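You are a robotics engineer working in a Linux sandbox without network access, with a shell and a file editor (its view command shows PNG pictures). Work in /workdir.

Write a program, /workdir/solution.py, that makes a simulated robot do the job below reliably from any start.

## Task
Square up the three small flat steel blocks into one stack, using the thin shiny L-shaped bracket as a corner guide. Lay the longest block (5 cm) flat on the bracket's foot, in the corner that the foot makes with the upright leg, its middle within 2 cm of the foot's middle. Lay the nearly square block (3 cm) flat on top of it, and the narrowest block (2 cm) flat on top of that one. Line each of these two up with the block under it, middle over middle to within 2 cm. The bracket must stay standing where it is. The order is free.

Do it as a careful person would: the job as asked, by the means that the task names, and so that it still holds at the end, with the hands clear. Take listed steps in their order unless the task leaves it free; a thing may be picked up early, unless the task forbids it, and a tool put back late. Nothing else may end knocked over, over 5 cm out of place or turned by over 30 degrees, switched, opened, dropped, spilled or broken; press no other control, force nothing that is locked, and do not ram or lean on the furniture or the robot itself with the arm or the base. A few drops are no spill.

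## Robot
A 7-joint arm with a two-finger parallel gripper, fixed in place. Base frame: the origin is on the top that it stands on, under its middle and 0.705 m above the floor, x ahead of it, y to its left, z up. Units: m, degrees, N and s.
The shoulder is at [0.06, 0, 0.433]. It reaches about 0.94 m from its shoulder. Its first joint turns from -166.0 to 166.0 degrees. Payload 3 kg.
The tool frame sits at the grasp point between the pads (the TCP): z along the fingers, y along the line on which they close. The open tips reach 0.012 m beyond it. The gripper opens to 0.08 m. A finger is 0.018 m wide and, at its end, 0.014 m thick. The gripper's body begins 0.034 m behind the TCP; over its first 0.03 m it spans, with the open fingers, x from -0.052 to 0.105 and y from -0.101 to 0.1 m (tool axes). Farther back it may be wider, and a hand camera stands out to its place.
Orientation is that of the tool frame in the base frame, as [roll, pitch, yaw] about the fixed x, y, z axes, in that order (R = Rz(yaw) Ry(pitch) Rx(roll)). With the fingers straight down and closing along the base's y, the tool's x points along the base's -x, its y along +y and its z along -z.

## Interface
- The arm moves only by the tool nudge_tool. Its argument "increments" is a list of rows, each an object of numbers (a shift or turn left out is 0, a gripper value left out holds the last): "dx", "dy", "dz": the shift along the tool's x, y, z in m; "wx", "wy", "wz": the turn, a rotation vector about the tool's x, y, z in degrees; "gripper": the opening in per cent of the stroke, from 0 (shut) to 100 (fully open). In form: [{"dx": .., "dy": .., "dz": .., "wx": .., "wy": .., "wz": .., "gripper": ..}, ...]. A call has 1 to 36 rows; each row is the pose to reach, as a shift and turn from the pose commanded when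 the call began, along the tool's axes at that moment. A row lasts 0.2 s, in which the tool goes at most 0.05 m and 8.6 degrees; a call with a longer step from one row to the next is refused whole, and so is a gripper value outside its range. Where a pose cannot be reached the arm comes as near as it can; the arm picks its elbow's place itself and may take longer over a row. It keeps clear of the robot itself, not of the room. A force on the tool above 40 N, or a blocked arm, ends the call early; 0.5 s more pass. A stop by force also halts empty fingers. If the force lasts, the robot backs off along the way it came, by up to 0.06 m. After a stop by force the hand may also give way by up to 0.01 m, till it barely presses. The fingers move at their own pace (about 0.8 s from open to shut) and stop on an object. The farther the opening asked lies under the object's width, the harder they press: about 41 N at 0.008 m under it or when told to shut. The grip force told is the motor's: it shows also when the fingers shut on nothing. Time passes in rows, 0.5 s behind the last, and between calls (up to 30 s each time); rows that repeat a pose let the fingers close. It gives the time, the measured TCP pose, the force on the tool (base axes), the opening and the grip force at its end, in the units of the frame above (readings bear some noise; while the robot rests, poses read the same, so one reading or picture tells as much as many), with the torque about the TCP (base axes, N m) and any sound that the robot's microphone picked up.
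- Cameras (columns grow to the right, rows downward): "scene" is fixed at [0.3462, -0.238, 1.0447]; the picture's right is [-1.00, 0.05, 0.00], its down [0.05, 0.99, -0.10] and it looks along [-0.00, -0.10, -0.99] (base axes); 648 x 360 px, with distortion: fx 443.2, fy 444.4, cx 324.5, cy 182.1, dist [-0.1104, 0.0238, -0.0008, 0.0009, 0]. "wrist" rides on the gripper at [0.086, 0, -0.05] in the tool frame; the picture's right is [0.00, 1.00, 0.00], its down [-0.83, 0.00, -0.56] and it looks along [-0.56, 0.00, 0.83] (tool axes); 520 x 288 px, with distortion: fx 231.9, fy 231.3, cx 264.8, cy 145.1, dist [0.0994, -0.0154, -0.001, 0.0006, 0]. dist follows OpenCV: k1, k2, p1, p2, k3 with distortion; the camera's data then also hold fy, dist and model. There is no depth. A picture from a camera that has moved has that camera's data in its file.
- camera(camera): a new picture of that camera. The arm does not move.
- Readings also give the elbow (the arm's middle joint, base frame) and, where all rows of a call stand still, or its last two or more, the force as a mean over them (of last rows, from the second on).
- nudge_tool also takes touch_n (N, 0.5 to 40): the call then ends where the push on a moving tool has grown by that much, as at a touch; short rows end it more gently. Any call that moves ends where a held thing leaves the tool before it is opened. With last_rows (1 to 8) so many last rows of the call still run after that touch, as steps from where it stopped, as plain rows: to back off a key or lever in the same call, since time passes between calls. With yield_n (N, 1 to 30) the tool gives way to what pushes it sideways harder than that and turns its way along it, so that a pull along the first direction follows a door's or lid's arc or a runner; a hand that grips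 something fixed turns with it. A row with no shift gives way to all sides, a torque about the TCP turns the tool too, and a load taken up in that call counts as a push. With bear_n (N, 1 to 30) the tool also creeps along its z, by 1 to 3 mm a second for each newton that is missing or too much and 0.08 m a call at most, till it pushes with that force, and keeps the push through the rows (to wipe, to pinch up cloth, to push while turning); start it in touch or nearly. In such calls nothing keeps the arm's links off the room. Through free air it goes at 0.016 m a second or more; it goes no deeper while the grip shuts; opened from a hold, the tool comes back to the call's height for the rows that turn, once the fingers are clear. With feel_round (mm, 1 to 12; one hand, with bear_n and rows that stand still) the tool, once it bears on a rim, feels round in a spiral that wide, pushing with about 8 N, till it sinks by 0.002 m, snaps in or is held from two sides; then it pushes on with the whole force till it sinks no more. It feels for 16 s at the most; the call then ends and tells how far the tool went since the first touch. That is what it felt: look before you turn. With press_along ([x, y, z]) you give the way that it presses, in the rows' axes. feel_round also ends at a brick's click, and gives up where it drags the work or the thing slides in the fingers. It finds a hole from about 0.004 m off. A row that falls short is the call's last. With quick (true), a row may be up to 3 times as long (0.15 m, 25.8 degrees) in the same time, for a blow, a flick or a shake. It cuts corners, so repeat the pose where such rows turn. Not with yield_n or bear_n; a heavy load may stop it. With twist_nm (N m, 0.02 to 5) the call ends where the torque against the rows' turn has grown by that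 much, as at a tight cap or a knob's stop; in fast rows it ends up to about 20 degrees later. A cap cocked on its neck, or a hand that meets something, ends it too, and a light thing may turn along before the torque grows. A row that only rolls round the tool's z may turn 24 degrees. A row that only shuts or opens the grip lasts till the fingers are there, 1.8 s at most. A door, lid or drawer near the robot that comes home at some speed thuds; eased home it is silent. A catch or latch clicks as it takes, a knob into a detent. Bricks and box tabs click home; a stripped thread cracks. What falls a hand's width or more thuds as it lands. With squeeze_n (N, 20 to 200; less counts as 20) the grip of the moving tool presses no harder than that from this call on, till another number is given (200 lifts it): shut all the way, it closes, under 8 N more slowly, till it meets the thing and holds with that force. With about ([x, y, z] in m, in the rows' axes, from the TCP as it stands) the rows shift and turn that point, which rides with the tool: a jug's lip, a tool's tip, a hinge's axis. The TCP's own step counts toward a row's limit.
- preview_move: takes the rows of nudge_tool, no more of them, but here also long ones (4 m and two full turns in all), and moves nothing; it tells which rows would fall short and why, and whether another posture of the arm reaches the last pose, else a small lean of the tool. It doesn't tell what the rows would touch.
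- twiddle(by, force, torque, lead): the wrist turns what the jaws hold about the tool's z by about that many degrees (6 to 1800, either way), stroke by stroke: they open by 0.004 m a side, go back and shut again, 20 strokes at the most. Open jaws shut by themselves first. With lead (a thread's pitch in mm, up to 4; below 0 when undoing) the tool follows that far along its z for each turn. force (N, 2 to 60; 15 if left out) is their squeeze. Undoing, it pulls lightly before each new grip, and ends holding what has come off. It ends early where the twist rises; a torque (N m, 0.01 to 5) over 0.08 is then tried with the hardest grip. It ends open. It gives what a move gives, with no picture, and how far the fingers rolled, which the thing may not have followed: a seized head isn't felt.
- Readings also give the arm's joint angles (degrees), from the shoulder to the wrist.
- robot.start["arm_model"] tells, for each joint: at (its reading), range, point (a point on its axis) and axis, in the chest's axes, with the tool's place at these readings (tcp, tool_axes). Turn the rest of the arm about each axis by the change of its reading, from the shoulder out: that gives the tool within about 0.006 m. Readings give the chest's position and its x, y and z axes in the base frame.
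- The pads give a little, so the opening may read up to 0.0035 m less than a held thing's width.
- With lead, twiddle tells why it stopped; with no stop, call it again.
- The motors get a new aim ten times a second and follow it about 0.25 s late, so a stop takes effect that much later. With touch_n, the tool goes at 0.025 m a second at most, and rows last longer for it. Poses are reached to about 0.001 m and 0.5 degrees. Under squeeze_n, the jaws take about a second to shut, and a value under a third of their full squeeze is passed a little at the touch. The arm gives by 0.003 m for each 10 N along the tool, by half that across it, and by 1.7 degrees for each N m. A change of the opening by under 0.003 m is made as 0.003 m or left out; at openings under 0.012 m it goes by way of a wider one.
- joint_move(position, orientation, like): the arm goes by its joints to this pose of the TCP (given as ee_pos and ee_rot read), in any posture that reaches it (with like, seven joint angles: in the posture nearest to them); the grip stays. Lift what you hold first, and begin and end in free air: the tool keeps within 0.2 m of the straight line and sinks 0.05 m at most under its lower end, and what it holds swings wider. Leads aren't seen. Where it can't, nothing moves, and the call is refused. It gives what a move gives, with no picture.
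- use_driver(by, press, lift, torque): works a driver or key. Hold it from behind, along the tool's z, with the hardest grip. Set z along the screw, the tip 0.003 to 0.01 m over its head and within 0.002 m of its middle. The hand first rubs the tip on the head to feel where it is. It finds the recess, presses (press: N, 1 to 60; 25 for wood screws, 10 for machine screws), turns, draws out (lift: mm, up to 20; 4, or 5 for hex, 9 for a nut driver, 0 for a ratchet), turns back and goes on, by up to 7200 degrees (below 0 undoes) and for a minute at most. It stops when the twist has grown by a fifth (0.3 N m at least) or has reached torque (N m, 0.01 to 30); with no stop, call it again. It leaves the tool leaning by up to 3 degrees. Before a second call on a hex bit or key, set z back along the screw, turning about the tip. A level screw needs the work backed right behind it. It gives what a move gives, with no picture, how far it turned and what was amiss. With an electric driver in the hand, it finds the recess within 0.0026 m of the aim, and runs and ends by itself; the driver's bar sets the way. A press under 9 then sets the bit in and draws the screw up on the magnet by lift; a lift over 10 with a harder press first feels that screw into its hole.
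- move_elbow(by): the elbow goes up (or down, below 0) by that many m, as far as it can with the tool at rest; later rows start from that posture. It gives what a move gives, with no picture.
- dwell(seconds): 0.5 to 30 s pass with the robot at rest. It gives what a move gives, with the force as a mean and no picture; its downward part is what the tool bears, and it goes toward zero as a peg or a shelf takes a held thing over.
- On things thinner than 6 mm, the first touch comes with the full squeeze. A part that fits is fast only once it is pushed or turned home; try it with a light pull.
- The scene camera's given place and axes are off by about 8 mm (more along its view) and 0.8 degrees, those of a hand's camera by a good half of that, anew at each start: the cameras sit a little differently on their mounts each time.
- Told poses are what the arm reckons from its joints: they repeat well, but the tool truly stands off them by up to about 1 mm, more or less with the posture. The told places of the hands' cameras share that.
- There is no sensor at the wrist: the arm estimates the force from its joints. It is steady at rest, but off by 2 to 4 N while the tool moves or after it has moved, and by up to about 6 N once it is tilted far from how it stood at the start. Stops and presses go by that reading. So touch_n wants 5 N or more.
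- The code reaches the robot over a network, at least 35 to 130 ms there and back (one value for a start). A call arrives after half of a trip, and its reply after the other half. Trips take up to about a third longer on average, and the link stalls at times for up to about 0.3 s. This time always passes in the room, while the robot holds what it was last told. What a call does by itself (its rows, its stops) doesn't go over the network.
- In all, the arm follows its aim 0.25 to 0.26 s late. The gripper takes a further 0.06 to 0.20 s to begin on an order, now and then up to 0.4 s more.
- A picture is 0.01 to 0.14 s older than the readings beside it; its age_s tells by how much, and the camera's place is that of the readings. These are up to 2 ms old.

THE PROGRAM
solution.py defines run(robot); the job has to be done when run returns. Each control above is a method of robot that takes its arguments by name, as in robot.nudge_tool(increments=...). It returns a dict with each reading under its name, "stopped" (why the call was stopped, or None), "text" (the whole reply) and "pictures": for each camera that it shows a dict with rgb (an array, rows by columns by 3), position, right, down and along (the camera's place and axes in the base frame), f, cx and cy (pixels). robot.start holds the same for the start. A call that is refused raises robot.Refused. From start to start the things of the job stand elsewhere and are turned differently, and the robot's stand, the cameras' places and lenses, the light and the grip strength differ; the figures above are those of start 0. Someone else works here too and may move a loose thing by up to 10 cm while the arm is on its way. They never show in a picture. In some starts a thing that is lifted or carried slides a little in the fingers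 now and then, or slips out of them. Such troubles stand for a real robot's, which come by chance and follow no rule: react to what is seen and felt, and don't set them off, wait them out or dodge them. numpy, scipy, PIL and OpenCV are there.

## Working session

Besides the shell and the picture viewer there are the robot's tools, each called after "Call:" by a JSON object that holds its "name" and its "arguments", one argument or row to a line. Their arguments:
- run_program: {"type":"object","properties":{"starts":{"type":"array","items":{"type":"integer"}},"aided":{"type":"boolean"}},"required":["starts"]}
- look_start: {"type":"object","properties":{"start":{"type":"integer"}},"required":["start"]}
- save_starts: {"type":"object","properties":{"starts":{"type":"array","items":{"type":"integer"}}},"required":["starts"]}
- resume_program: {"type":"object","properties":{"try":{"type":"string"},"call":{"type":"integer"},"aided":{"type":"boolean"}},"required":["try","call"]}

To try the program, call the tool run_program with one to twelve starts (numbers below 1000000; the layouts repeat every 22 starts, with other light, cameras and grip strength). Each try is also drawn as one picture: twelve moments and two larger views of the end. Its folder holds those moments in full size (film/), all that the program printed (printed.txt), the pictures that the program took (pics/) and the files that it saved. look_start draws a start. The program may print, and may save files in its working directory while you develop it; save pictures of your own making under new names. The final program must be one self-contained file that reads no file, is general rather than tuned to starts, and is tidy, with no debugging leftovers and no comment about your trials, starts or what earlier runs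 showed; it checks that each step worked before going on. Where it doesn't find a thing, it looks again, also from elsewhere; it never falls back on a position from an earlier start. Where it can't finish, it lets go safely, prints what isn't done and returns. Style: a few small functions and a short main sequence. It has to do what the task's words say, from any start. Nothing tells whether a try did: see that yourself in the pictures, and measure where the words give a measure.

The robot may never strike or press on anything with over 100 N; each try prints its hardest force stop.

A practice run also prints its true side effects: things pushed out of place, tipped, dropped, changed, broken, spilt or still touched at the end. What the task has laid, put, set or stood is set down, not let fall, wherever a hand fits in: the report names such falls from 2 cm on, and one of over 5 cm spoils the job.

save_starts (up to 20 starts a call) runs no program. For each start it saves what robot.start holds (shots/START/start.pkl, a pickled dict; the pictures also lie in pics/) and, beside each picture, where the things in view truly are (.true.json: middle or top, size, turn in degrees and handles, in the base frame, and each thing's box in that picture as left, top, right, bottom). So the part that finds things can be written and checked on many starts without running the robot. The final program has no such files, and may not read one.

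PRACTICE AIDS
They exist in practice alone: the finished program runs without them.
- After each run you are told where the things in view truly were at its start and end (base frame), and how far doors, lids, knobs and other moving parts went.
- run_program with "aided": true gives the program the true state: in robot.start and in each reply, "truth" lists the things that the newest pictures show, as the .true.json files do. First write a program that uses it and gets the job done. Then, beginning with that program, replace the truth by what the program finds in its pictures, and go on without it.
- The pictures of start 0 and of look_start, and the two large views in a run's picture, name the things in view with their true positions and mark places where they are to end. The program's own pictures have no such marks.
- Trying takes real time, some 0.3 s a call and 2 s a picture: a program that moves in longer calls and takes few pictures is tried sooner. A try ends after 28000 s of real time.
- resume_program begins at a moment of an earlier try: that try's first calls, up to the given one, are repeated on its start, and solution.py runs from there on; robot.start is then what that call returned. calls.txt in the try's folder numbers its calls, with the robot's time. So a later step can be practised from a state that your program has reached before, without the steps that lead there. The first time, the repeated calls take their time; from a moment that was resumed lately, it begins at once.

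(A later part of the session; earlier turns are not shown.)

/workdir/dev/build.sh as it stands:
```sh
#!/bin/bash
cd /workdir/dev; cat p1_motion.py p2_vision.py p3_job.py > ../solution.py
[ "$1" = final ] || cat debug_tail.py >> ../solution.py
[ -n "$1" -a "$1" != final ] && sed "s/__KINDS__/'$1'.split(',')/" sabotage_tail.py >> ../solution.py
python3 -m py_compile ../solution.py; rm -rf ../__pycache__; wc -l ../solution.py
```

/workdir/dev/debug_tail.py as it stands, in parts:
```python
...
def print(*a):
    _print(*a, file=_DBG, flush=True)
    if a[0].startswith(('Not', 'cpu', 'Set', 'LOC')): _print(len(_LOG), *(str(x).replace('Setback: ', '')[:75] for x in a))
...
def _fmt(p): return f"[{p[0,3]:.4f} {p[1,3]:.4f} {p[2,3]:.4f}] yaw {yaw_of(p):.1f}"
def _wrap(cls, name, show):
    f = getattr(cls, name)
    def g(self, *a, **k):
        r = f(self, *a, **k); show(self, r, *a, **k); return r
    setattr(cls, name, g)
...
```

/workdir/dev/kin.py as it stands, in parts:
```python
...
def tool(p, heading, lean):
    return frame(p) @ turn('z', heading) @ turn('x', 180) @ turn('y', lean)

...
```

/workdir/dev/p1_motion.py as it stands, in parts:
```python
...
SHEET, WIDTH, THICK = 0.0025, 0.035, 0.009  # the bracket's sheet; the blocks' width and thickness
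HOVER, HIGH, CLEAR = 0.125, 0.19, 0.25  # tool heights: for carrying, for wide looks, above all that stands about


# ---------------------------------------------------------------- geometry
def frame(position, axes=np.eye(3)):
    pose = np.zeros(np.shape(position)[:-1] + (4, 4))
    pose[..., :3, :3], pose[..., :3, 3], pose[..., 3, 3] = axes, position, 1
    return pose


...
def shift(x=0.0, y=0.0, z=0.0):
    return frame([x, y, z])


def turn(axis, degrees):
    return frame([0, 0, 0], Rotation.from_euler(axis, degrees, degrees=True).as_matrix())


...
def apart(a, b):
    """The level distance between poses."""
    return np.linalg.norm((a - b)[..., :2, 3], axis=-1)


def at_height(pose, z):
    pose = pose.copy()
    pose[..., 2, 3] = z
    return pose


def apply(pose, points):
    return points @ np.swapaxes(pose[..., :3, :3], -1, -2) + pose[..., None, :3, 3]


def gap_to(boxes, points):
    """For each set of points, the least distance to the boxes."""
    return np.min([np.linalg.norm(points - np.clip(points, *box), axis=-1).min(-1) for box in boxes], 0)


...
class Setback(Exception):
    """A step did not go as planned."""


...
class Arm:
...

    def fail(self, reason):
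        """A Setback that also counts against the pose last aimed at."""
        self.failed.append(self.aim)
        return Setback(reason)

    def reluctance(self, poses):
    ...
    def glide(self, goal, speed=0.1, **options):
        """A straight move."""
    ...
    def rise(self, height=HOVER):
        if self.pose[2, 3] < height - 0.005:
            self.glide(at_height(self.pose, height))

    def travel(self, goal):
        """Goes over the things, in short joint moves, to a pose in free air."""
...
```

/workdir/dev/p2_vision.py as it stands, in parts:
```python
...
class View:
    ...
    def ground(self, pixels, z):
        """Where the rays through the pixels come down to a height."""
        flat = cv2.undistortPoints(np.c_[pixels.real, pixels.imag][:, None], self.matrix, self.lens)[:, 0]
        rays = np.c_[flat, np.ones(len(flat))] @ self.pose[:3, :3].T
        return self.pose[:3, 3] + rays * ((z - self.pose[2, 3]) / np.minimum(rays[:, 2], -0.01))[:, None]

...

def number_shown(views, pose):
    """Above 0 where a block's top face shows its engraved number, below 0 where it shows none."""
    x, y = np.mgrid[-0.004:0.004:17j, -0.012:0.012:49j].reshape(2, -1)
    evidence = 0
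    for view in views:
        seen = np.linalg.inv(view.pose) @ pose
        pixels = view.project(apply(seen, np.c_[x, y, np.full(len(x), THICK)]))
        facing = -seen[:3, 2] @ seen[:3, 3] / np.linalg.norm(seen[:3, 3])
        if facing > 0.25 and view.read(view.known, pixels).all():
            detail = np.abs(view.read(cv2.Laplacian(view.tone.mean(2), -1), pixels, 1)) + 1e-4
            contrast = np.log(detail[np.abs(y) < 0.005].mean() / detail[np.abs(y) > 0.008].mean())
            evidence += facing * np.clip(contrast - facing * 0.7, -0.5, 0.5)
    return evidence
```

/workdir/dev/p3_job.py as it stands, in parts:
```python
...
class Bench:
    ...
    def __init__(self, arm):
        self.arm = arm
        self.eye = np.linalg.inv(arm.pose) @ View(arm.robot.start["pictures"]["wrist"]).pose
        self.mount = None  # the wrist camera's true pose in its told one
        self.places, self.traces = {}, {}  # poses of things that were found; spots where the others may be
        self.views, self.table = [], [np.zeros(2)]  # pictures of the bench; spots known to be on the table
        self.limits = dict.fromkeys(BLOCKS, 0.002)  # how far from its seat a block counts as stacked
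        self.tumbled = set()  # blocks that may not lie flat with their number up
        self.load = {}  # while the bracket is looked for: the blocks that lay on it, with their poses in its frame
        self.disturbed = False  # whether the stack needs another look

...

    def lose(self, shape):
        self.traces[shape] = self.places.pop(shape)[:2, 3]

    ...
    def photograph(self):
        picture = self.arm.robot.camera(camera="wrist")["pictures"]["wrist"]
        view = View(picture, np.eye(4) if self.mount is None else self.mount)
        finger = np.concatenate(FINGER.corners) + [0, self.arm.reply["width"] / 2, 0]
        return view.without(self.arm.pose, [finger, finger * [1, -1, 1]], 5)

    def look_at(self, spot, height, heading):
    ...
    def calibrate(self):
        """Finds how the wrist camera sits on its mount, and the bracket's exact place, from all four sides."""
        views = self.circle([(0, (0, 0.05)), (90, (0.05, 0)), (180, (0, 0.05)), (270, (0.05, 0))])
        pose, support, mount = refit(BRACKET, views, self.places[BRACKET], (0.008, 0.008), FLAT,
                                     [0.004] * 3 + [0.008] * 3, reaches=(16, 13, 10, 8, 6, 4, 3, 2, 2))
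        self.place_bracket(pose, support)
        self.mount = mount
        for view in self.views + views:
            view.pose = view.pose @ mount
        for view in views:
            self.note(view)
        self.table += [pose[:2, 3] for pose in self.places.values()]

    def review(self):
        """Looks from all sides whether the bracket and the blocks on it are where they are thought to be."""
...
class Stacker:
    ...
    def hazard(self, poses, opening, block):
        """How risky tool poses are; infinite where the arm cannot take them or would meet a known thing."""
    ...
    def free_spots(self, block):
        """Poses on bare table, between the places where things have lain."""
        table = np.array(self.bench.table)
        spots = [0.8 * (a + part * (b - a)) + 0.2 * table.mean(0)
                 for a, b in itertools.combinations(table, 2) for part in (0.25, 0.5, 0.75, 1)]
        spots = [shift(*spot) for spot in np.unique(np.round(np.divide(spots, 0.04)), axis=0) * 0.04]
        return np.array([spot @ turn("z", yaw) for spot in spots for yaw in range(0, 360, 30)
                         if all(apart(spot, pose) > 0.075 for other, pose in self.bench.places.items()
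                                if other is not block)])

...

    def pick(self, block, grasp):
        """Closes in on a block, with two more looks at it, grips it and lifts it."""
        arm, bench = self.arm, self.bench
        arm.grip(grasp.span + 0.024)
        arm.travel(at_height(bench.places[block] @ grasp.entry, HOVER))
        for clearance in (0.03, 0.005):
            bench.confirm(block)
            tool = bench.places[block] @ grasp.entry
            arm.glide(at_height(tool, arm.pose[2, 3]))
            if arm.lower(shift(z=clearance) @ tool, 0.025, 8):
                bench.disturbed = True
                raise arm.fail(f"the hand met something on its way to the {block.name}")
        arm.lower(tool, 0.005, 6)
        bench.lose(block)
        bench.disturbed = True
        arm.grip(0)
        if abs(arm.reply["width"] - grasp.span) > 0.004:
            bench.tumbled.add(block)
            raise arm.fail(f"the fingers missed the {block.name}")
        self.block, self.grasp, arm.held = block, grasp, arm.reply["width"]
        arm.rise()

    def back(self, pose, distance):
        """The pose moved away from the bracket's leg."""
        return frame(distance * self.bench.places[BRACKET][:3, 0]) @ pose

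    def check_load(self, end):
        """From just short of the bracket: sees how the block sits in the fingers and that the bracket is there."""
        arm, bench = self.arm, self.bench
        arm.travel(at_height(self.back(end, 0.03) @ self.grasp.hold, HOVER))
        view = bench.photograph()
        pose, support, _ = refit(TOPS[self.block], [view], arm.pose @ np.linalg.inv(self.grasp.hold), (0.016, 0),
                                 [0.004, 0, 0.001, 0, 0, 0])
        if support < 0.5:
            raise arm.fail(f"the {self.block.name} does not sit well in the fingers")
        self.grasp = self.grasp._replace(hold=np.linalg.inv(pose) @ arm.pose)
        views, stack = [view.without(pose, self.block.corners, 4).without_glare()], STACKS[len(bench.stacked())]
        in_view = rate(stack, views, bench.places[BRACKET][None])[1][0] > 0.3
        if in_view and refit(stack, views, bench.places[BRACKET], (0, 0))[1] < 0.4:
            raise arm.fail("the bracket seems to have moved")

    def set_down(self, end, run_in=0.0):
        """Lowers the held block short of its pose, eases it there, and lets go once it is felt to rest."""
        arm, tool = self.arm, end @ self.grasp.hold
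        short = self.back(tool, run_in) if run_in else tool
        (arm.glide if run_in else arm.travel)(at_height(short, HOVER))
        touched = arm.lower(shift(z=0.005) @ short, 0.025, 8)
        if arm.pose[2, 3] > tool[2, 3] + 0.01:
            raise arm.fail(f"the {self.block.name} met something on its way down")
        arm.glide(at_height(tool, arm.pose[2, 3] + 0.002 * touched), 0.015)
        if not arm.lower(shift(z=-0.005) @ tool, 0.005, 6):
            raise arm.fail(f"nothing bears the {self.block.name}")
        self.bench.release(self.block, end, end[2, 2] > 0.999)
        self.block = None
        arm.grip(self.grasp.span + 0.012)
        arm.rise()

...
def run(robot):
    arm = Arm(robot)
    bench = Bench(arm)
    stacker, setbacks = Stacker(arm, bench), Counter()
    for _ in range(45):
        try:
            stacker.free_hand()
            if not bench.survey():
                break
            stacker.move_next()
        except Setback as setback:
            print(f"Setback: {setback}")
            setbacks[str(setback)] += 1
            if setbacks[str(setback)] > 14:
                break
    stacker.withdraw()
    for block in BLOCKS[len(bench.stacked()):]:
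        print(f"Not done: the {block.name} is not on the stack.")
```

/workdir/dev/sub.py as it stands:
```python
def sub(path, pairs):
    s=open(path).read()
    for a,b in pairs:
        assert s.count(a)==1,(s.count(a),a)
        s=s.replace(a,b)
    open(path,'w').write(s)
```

```bash
cd /workdir/dev; cat > e1.py <<'E'
from sub import sub
sub('p1_motion.py', [
('''    """A step did not go as planned."""
''','''    """A step did not go as planned; patience tells how often the same one is put up with."""

    def __init__(self, reason, patience=14):
        super().__init__(reason)
        self.patience = patience
'''),
('''    def fail(self, reason):''','''    def fail(self, reason, **options):'''),
('''        return Setback(reason)
''','''        return Setback(reason, **options)
'''),
('''above all that stands about
''','''above all that stands about
BRINK = 0.13  # a block that is held high is kept so far from the table's edge
'''),
])
sub('p2_vision.py', [
('''def number_shown(''','''def table_edge(views, spots):
    """The longest line at table height that has all spots on one side, as a pose whose x points to that side."""
    ends = np.concatenate([view.ground(view.lines[np.abs(view.lines @ [1, -1]) > 40].ravel(), 0) for view in views])
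    ends = (ends @ [1, 1j, 0]).reshape(-1, 2)
    ends = np.r_[ends, ends[:, ::-1]]
    lengths, inward = np.abs(ends @ [1, -1]), np.exp(1j * np.angle(ends @ [1j, -1j]))
    on_line = np.abs(((ends - ends[:, :1, None]) / inward[:, None, None]).real).max(2) < 0.005
    inside = ((np.dot(spots, [1, 1j]) - ends[:, :1]) / inward[:, None]).real.min(1) > -0.01
    best = np.argmax(inside * (on_line @ np.minimum(lengths, 0.3) ** 2))
    return shift(ends[best, 0].real, ends[best, 0].imag) @ turn("z", np.angle(inward[best], deg=True))


def number_shown('''),
])
sub('p3_job.py', [
('''        self.limits = dict''','''        self.edge = None  # a pose on the table's edge, its x pointing inward
        self.limits = dict'''),
('''    def lose(self, shape):''','''    def inward(self, pose):
        """The shift that takes a pose safely away from the table's edge."""
        return max(0, BRINK - (np.linalg.inv(self.edge) @ pose)[0, 3]) * self.edge[:3, 0]

    def lose(self, shape):'''),
('''        self.table += [pose[:2, 3] for pose in self.places.values()]
''','''        self.table += [pose[:2, 3] for pose in self.places.values()]
        self.edge = table_edge(self.views, self.table)
'''),
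('''        spots = [shift(*spot) for spot in np.unique(np.round(np.divide(spots, 0.04)), axis=0) * 0.04]
''','''        spots = [spot + self.bench.inward(shift(*spot))[:2] for spot in spots]
        spots = [shift(*spot) for spot in np.unique(np.round(np.divide(spots, 0.04)), axis=0) * 0.04]
'''),
('''        """Poses on bare table, between the places where things have lain."""''',
 '''        """Poses on bare table, away from its edge and between the places where things have lain."""'''),
('''    def pick(self, block, grasp):''','''    def ramp(self, tool):
        """Where to lift the held block to, or lower it from: on a free slant away from the table's edge, if any."""
        inward = self.bench.inward(tool)
        steps = np.outer([0, 0.5, 0.5, 0.5, 1, 1, 1], inward)
        steps += np.outer([0, 0, -0.5, 0.5, 0, -0.7, 0.7], np.cross([0, 0, 1], inward))
        tops = frame(steps) @ at_height(tool, HOVER)
        ways = tool + np.linspace(0.12, 1, 9)[:, None, None, None] * (tops - tool)
        cost = self.hazard(ways, self.grasp.span, self.block).mean(0) + 5 * apart(tops, tool)
        cost -= 50 * steps @ self.bench.edge[:3, 0]
        for shape, pose in self.bench.places.items():
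            load = apply(np.linalg.inv(pose) @ ways @ np.linalg.inv(self.grasp.hold), self.block.points)
            cost[gap_to(shape.boxes, load).min(0) < 0.006] = np.inf
        return tops[cost.argmin()]

    def pick(self, block, grasp):'''),
('''on its way to the {block.name}")''','''on its way to the {block.name}", patience=4)'''),
('''arm.reply["width"]
        arm.rise()
''','''arm.reply["width"]
        arm.glide(self.ramp(arm.pose))
'''),
('''arm.travel(at_height(self.back(end, 0.03) @ self.grasp.hold, HOVER))''','''arm.travel(self.back(self.ramp(self.back(end, 0.01) @ self.grasp.hold), 0.02))'''),
('''(at_height(short, HOVER))''','''(self.ramp(short))'''),
('''setbacks[str(setback)] > 14:''','''setbacks[str(setback)] > setback.patience:'''),
])
E
python3 e1.py; cat >> debug_tail.py <<'E'
_wrap(Stacker, 'ramp', lambda self, r, tool: print('RAMP from', tool[:3, 3].round(3), 'need', self.bench.inward(tool).round(3), 'got', (r - tool)[:2, 3].round(3)))
_wrap(Bench, 'calibrate', lambda self, r: print('EDGE', _fmt(self.edge), 'origin margin %.3f' % np.linalg.inv(self.edge)[0, 3]))
E
./build.sh; awk 'length>120' p?_*.py
```

```text
1053 ../solution.py
```

Call:
{"name": "run_program", "arguments": {
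  "starts": [322,327,324,336],
  "aided": true
}}

```text
start 322: the program ran to its end; ended at 537 s after 339 calls; force stops 0; side effects: none; picture: runs/028_start322/film.png
truly, at the start (base frame, m): 50 mm gauge block middle [0.624, -0.112, 0.005], turned 162.0 degrees; angle bracket middle [0.708, -0.094, 0.03], turned 164.0 degrees; 30 mm gauge block middle [0.619, 0.041, 0.005], turned 18.0 degrees; 20 mm gauge block middle [0.378, -0.081, 0.005], turned -157.0 degrees
truly, at the end (base frame, m): 50 mm gauge block middle [0.71, -0.095, 0.007], turned -16.0 degrees; angle bracket middle [0.708, -0.094, 0.03], turned 164.0 degrees; 30 mm gauge block middle [0.712, -0.095, 0.016], turned -16.0 degrees; 20 mm gauge block middle [0.713, -0.095, 0.025], turned -17.0 degrees; primed door hinge half middle [0.91, 0.22, 0.029], turned 20.0 degrees; scanning turntable middle [0.72, 0.315, 0.015], turned 0.0 degrees; turntable plate middle [0.72, 0.33, 0.037], turned to 0.0 degrees (shut 0.0, open 360.0)
truly, parts that move: scanner power key slides from 0 (shut) to 2 (open) mm: -0 at the start, -0 to -0 on the way, -0 at the end; scanner scan key slides from 0 (shut) to 2 (open) mm: -0 at the start, -0 to -0 on the way, -0 at the end; lens shutter slides from 0 (shut) to 34 (open) mm: 0 at the start, 0 to 0 on the way, 0 at the end; turntable switch slides from 0 (shut) to 18 (open) mm: 0 at the start, 0 to 0 on the way, 0 at the end; turntable plate turns from 0 (shut) to 360 (open) degrees: 0 at the start, 0 to 0 on the way, 0 at the end
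10 the 5 cm block is not where it was
21 a block slipped out of the fingers
29 LOCATE 3 cm block [0.6182 0.0370 0.0000] yaw 18.5 tilt 0 support 0.85
29 LOCATED up 1.00 [1.67, 0.0]
39 a block slipped out of the fingers
47 LOCATE 2 cm block [0.3791 -0.0541 0.0000] yaw 14.3 tilt 0 support 0.91
47 LOCATED up 1.00 [1.59, 0.0]
50 a block slipped out of the fingers
58 LOCATE 2 cm block [0.6675 -0.0046 0.0000] yaw -64.0 tilt 0 support 0.85
58 LOCATED up -1.00 [0.0, -1.57]
68 LOCATE 2 cm block [0.5589 0.0027 0.0176] yaw 29.6 tilt 90 support 0.81
68 LOCATED up -0.00 [0.42, -0.36]
78 LOCATE 2 cm block [0.5613 0.0023 0.0000] yaw -28.5 tilt 0 support 0.92
78 LOCATED up 1.00 [1.67, 0.0]
80 a block slipped out of the fingers
88 LOCATE 2 cm block [0.5413 -0.0048 0.0000] yaw -30.0 tilt 0 support 0.84
88 LOCATED up 1.00 [1.67, 0.0]
95 cpu 48.241976445

start 327: the program ran to its end; ended at 325 s after 199 calls; force stops 0; side effects: none; picture: runs/028_start327/film.png
truly, at the start (base frame, m): 50 mm gauge block middle [0.72, -0.077, 0.005], turned -66.0 degrees; angle bracket middle [0.813, 0.091, 0.03], turned -161.0 degrees; 30 mm gauge block middle [0.282, 0.041, 0.005], turned -18.0 degrees; 20 mm gauge block middle [0.355, -0.106, 0.005], turned 141.0 degrees; lens shutter middle [0.376, 0.307, 0.037], slid to 0.0 (shut 0.0, open 0.034); turntable switch middle [0.786, 0.208, 0.039], slid to 0.0 (shut 0.0, open 0.018); turntable plate middle [0.72, 0.33, 0.037], turned to 0.0 degrees (shut 0.0, open 360.0); scanning turntable middle [0.72, 0.315, 0.015], turned 0.0 degrees
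truly, at the end (base frame, m): 50 mm gauge block middle [0.816, 0.092, 0.007], turned 19.0 degrees; angle bracket middle [0.814, 0.091, 0.03], turned -161.0 degrees; 30 mm gauge block middle [0.818, 0.092, 0.016], turned -161.0 degrees; 20 mm gauge block middle [0.815, 0.091, 0.025], turned -160.0 degrees; primed door hinge half middle [0.91, 0.22, 0.029], turned 20.0 degrees; turntable plate middle [0.72, 0.33, 0.037], turned to 0.0 degrees (shut 0.0, open 360.0); scanning turntable middle [0.72, 0.315, 0.015], turned 0.0 degrees; cast bearing flange middle [0.92, 0.36, 0.025], turned 0.0 degrees; microfibre cloth middle [1.127, 0.248, 0.003], its own corners [[1.027, 0.145, 0.003], [1.224, 0.146, 0.003], [1.224, 0.344, 0.003], [1.027, 0.343, 0.004]], 100% lying open; lab beaker middle [0.8, 0.52, 0.048], turned 0.0 degrees; door latch housing middle [0.938, 0.498, 0.026], turned -15.0 degrees
truly, parts that move: lens shutter slides from 0 (shut) to 34 (open) mm: 0 at the start, 0 to 0 on the way, 0 at the end; turntable switch slides from 0 (shut) to 18 (open) mm: 0 at the start, 0 to 0 on the way, 0 at the end; turntable plate turns from 0 (shut) to 360 (open) degrees: 0 at the start, 0 to 0 on the way, 0 at the end; scanner power key slides from 0 (shut) to 2 (open) mm: -0 at the start, -0 to -0 on the way, -0 at the end; scanner scan key slides from 0 (shut) to 2 (open) mm: -0 at the start, -0 to -0 on the way, -0 at the end
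19 the 3 cm block is not where it was
30 a block slipped out of the fingers
38 LOCATE 2 cm block [0.5671 0.0367 0.0000] yaw 58.7 tilt 0 support 0.90
38 LOCATED up 1.00 [1.67, 0.0]
40 a block slipped out of the fingers
48 LOCATE 2 cm block [0.6497 0.0475 0.0000] yaw -60.6 tilt 0 support 0.87
48 LOCATED up 1.00 [1.67, 0.0]
55 cpu 28.026292852999998

start 324: the program ran to its end; ended at 235 s after 135 calls; force stops 0; side effects: none; picture: runs/028_start324/film.png
truly, at the start (base frame, m): 50 mm gauge block middle [0.532, -0.673, 0.005], turned 169.0 degrees; angle bracket middle [0.234, -0.303, 0.03], turned -178.0 degrees; 30 mm gauge block middle [0.258, -0.17, 0.005], turned -89.0 degrees; 20 mm gauge block middle [0.289, -0.442, 0.005], turned 6.0 degrees; turntable switch middle [0.632, -0.338, 0.039], slid to 0.0 (shut 0.0, open 0.018)
truly, at the end (base frame, m): 50 mm gauge block middle [0.241, -0.303, 0.007], turned -178.0 degrees; angle bracket middle [0.239, -0.303, 0.03], turned -178.0 degrees; 30 mm gauge block middle [0.242, -0.303, 0.016], turned -179.0 degrees; 20 mm gauge block middle [0.242, -0.303, 0.025], turned -178.0 degrees; scanner power key middle [0.218, 0.062, 0.07], slid to -0.0 (shut 0.0, open 0.002); scanner scan key middle [0.247, 0.09, 0.07], slid to -0.0 (shut 0.0, open 0.002); lens shutter middle [0.412, 0.022, 0.037], slid to 0.0 (shut 0.0, open 0.034); red scanner panel middle [0.333, 0.12, 0.05], turned -45.0 degrees; turntable switch middle [0.632, -0.338, 0.039], slid to 0.0 (shut 0.0, open 0.018)
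truly, parts that move: turntable switch slides from 0 (shut) to 18 (open) mm: 0 at the start, 0 to 0 on the way, 0 at the end; scanner power key slides from 0 (shut) to 2 (open) mm: -0 at the start, -0 to -0 on the way, -0 at the end; lens shutter slides from 0 (shut) to 34 (open) mm: 0 at the start, 0 to 0 on the way, 0 at the end; scanner scan key slides from 0 (shut) to 2 (open) mm: -0 at the start, -0 to -0 on the way, -0 at the end; battery latch turns from 0 (shut) to 90 (open) degrees: 0 at the start, 0 to 0 on the way, 0 at the end; turntable plate turns from 0 (shut) to 360 (open) degrees: 0 at the start, 0 to 0 on the way, 0 at the end
33 cpu 16.791732486

start 336: the program ran to its end; ended at 317 s after 199 calls; force stops 0; side effects: none; picture: runs/028_start336/film.png
truly, at the start (base frame, m): 50 mm gauge block middle [0.82, 0.002, 0.005], turned 65.0 degrees; angle bracket middle [0.566, 0.009, 0.03], turned 162.0 degrees; 30 mm gauge block middle [0.65, -0.122, 0.005], turned -6.0 degrees; 20 mm gauge block middle [0.404, -0.093, 0.005], turned 118.0 degrees; scanner power key middle [0.261, 0.198, 0.07], slid to -0.0 (shut 0.0, open 0.002); lens shutter middle [0.426, 0.307, 0.037], slid to 0.0 (shut 0.0, open 0.034); turntable switch middle [0.836, 0.208, 0.039], slid to 0.0 (shut 0.0, open 0.018); scanner scan key middle [0.261, 0.238, 0.07], slid to -0.0 (shut 0.0, open 0.002)
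truly, at the end (base frame, m): 50 mm gauge block middle [0.568, 0.008, 0.007], turned -19.0 degrees; angle bracket middle [0.566, 0.009, 0.03], turned 162.0 degrees; 30 mm gauge block middle [0.568, 0.008, 0.016], turned 161.0 degrees; 20 mm gauge block middle [0.569, 0.008, 0.025], turned -18.0 degrees; lens shutter middle [0.426, 0.307, 0.037], slid to 0.0 (shut 0.0, open 0.034); scanner power key middle [0.261, 0.198, 0.07], slid to -0.0 (shut 0.0, open 0.002); turntable switch middle [0.836, 0.208, 0.039], slid to 0.0 (shut 0.0, open 0.018); scanner scan key middle [0.261, 0.238, 0.07], slid to -0.0 (shut 0.0, open 0.002); scanning turntable middle [0.77, 0.315, 0.015], turned 0.0 degrees; turntable plate middle [0.77, 0.33, 0.037], turned to 0.0 degrees (shut 0.0, open 360.0); red scanner panel middle [0.301, 0.32, 0.05], turned 0.0 degrees
truly, parts that move: scanner power key slides from 0 (shut) to 2 (open) mm: -0 at the start, -0 to -0 on the way, -0 at the end; lens shutter slides from 0 (shut) to 34 (open) mm: 0 at the start, 0 to 0 on the way, 0 at the end; turntable switch slides from 0 (shut) to 18 (open) mm: 0 at the start, 0 to 0 on the way, 0 at the end; scanner scan key slides from 0 (shut) to 2 (open) mm: -0 at the start, -0 to -0 on the way, -0 at the end; turntable plate turns from 0 (shut) to 360 (open) degrees: 0 at the start, 0 to 0 on the way, 0 at the end
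10 a block slipped out of the fingers
18 LOCATE 5 cm block [0.8170 -0.0059 0.0000] yaw 66.4 tilt 0 support 0.92
18 LOCATED up 1.00 [1.64, 0.0]
20 a block slipped out of the fingers
28 LOCATE 5 cm block [0.8116 -0.0105 0.0000] yaw 34.5 tilt 0 support 0.91
28 LOCATED up 1.00 [1.64, 0.0]
38 the 3 cm block is not where it was
54 cpu 27.272198209
```

```bash
cd /workdir/runs; for d in 028_start322 028_start327 028_start336; do echo "== $d"; grep -E "RAMP|EDGE|STOP" $d/debug.txt | cut -c1-130; done; grep -E "PLAN|RAMP|EDGE|MOUNT|REVIEW|refit|lower" 028_start324/debug.txt | cut -c1-170
```

```text
== 028_start322
EDGE [0.8721 -0.1411 0.0000] yaw 89.5 origin margin 0.134
RAMP from [ 0.626 -0.037  0.015] need [0.    0.028 0.   ] got [0.    0.028]
RAMP from [ 0.692 -0.09   0.018] need [0.001 0.08  0.   ] got [0.001 0.08 ]
RAMP from [ 0.692 -0.09   0.017] need [0.001 0.08  0.   ] got [0.001 0.08 ]
RAMP from [0.613 0.038 0.015] need [0. 0. 0.] got [0. 0.]
     STOP nudge_tool 120.6 [0.6129, 0.0381, 0.078] stopped in row 4: the held thing left the tool; the commanded pose is now the m
RAMP from [0.612 0.035 0.015] need [0. 0. 0.] got [0. 0.]
RAMP from [ 0.696 -0.091  0.027] need [0.001 0.081 0.   ] got [0.001 0.081]
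RAMP from [ 0.698 -0.091  0.027] need [0.001 0.082 0.   ] got [0.001 0.082]
RAMP from [ 0.382 -0.079  0.015] need [0.001 0.072 0.   ] got [0.001 0.072]
     STOP nudge_tool 216.0 [0.3819, -0.0345, 0.0842] stopped in row 5: the held thing left the tool; the commanded pose is now the
RAMP from [ 0.384 -0.053  0.015] need [0.    0.046 0.   ] got [0.    0.046]
RAMP from [ 0.698 -0.091  0.036] need [0.001 0.082 0.   ] got [0.001 0.082]
RAMP from [ 0.7   -0.092  0.036] need [0.001 0.082 0.   ] got [0.001 0.082]
     STOP nudge_tool 273.5 [0.7005, -0.0094, 0.125] stopped in row 3: the held thing left the tool; the commanded pose is now the 
RAMP from [ 0.658 -0.007  0.016] need [0. 0. 0.] got [0. 0.]
RAMP from [ 0.565 -0.009  0.026] need [0.    0.001 0.   ] got [0.    0.001]
RAMP from [0.555 0.009 0.018] need [0. 0. 0.] got [0. 0.]
RAMP from [0.561 0.002 0.019] need [0. 0. 0.] got [0. 0.]
RAMP from [0.557 0.004 0.015] need [0. 0. 0.] got [0. 0.]
     STOP nudge_tool 459.3 [0.5569, 0.0035, 0.0955] stopped in row 5: the held thing left the tool; the commanded pose is now the 
RAMP from [ 0.538 -0.003  0.015] need [0. 0. 0.] got [0. 0.]
RAMP from [ 0.698 -0.091  0.036] need [0.001 0.082 0.   ] got [0.001 0.082]
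RAMP from [ 0.7   -0.092  0.036] need [0.001 0.082 0.   ] got [0.001 0.082]
== 028_start327
EDGE [0.3765 -0.1389 0.0000] yaw 90.2 origin margin 0.140
RAMP from [ 0.716 -0.068  0.014] need [-0.    0.06  0.  ] got [-0.042  0.06 ]
RAMP from [0.797 0.085 0.017] need [-0.  0.  0.] got [0. 0.]
RAMP from [0.799 0.086 0.016] need [-0.  0.  0.] got [0. 0.]
RAMP from [0.354 0.027 0.016] need [-0.  0.  0.] got [0. 0.]
RAMP from [0.801 0.086 0.027] need [-0.  0.  0.] got [0. 0.]
RAMP from [0.803 0.087 0.027] need [-0.  0.  0.] got [0. 0.]
RAMP from [ 0.358 -0.109  0.015] need [-0.     0.101  0.   ] got [-0.071  0.1  ]
RAMP from [0.804 0.086 0.036] need [-0.  0.  0.] got [0. 0.]
     STOP joint_move 184.8 [0.5609, 0.0406, 0.1246] the held thing left the tool; the commanded pose is now the measured one None
RAMP from [0.57  0.04  0.015] need [-0.  0.  0.] got [0. 0.]
RAMP from [0.803 0.086 0.036] need [-0.  0.  0.] got [0. 0.]
     STOP joint_move 237.2 [0.6534, 0.053, 0.1209] the held thing left the tool; the commanded pose is now the measured one None
RAMP from [0.654 0.041 0.015] need [-0.  0.  0.] got [0. 0.]
RAMP from [0.803 0.087 0.036] need [-0.  0.  0.] got [0. 0.]
RAMP from [0.801 0.086 0.035] need [-0.  0.  0.] got [0. 0.]
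== 028_start336
EDGE [0.6082 -0.1384 0.0000] yaw 90.4 origin margin 0.143
RAMP from [ 0.815 -0.006  0.015] need [-0.  0.  0.] got [0. 0.]
     STOP nudge_tool 49.1 [0.8148, -0.0066, 0.0864] stopped in row 4: the held thing left the tool; the commanded pose is now the 
RAMP from [ 0.813 -0.014  0.015] need [-0.     0.007  0.   ] got [-0.     0.007]
     STOP nudge_tool 104.7 [0.8121, -0.0094, 0.0859] stopped in row 4: the held thing left the tool; the commanded pose is now the
RAMP from [ 0.803 -0.015  0.015] need [-0.     0.008  0.   ] got [-0.     0.008]
RAMP from [0.549 0.015 0.018] need [-0.  0.  0.] got [0. 0.]
RAMP from [0.55  0.015 0.017] need [-0.  0.  0.] got [0. 0.]
RAMP from [ 0.721 -0.087  0.015] need [-0.001  0.079  0.   ] got [-0.001  0.079]
RAMP from [0.553 0.014 0.027] need [-0.  0.  0.] got [0. 0.]
RAMP from [0.554 0.013 0.027] need [-0.  0.  0.] got [0. 0.]
RAMP from [ 0.405 -0.096  0.015] need [-0.001  0.086  0.   ] got [-0.001  0.086]
RAMP from [0.554 0.012 0.036] need [-0.  0.  0.] got [0. 0.]
RAMP from [0.556 0.012 0.036] need [-0.  0.  0.] got [0. 0.]
     refit bracket n=4 support 0.89 moved [ 3.6 -2.6  0. ] -0.2
MOUNT [ 0.003  -0.0001 -0.0059] [0.2350 -0.3026 0.0000] yaw -177.8
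EDGE [0.6294 -0.8184 0.0000] yaw 45.3 origin margin 0.139
PLAN 5 cm block from [0.5331 -0.6722 0.0000] yaw 168.5 to [0.2375 -0.3025 0.0025] yaw -177.8 aside False span 0.035 lean -30 offset [0.01 0.  ] cost 1.25
     refit 5 cm block n=1 support 0.94 moved [1.9 0.3 0. ] -0.0
     refit 5 cm block n=1 support 0.92 moved [0.4 0.3 0. ] 1.4
     lower touch=False z 0.0159 goal 0.0159 F [-0.6, -1.2, 1.2]
RAMP from [ 0.521 -0.671  0.016] need [0.071 0.072 0.   ] got [0.071 0.072]
RAMP from [ 0.218 -0.303  0.018] need [0.038 0.038 0.   ] got [-0.     0.038]
     refit top face n=1 support 0.66 moved [ 2.4 -0.   0.7] -0.0
     refit stack n=1 support 0.88 moved [0.1 0.3 0. ] -0.9
RAMP from [ 0.221 -0.303  0.018] need [0.036 0.036 0.   ] got [-0.     0.036]
     lower touch=True z 0.0188 goal 0.0127 F [1.2, -1.3, 1.3]
     refit bracket n=4 support 0.84 moved [-5.3  0.1  0. ] -0.2
     refit stack n=4 support 0.88 moved [-5.1 -0.6  0. ] -1.1
     refit top face n=4 support 0.92 moved [-4.3 -0.6  0. ] -0.2
REVIEW 1 [array([1.3, 0. , 0. ])]
PLAN 3 cm block from [0.2587 -0.1691 0.0000] yaw 91.1 to [0.2425 -0.3017 0.0115] yaw 1.1 aside False span 0.035 lean 20 offset [-0.006  0.   ] cost 0.30
     refit 3 cm block n=1 support 0.88 moved [-1. -0.  0.] -1.8
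     refit 3 cm block n=1 support 0.72 moved [-1.9  0.3  0. ] 0.2
     lower touch=False z 0.0154 goal 0.0154 F [-1.0, -3.0, 2.8]
RAMP from [ 0.258 -0.178  0.015] need [0. 0. 0.] got [0. 0.]
RAMP from [ 0.227 -0.302  0.027] need [0.033 0.033 0.   ] got [0.016 0.016]
     refit top face n=1 support 0.97 moved [ 2.2  0.  -0.3] -0.0
     refit stack n=1 support 0.90 moved [-0.5  1.3  0. ] -0.2
RAMP from [ 0.226 -0.302  0.027] need [0.033 0.033 0.   ] got [0.016 0.017]
     lower touch=True z 0.0270 goal 0.0221 F [-0.5, -0.1, 3.0]
     refit bracket n=4 support 0.81 moved [-0.7  0.8  0. ] 0.8
     refit stack n=4 support 0.82 moved [-0.1  0.6  0. ] 0.8
     refit top face n=4 support 0.76 moved [ 0.9 -0.1  0. ] 1.1
     refit top face n=4 support 0.78 moved [-0.2 -0.2  0. ] 0.6
REVIEW 2 [array([ 1.3, -0.7,  0. ]), array([-0.3, -0.5,  0. ])]
PLAN 2 cm block from [0.2895 -0.4413 0.0000] yaw -175.3 to [0.2427 -0.3023 0.0205] yaw 1.8 aside False span 0.035 lean 20 offset [-0.004  0.   ] cost 0.30
     refit 2 cm block n=1 support 0.93 moved [ 0.8 -0.2  0. ] -2.0
     refit 2 cm block n=1 support 0.92 moved [-0.7  0.1  0. ] 3.1
     lower touch=False z 0.0154 goal 0.0154 F [-0.7, 0.5, 2.1]
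RAMP from [ 0.293 -0.441  0.015] need [0.069 0.07  0.   ] got [0.069 0.07 ]
RAMP from [ 0.229 -0.303  0.036] need [0.032 0.032 0.   ] got [0.032 0.032]
     refit top face n=1 support 0.95 moved [ 0.6  0.  -0.3] -0.0
     refit stack n=1 support 0.89 moved [-0.1  0.2  0. ] 0.2
RAMP from [ 0.23  -0.303  0.036] need [0.031 0.032 0.   ] got [0.031 0.032]
     lower touch=True z 0.0359 goal 0.0312 F [0.7, 0.3, 1.0]
     refit bracket n=4 support 0.79 moved [0.1 0.3 0. ] 0.2
     refit stack n=4 support 0.83 moved [0.2 0.3 0. ] 0.3
     refit top face n=4 support 0.77 moved [1.2 0.1 0. ] -0.3
     refit top face n=4 support 0.74 moved [-0.2 -0.3  0. ] -1.1
     refit top face n=4 support 0.79 moved [0.1 0.4 0. ] -0.4
REVIEW 3 [array([ 1.1, -0.6,  0. ]), array([-0.3, -0.5,  0. ]), array([-1. , -0.4,  0. ])]
```

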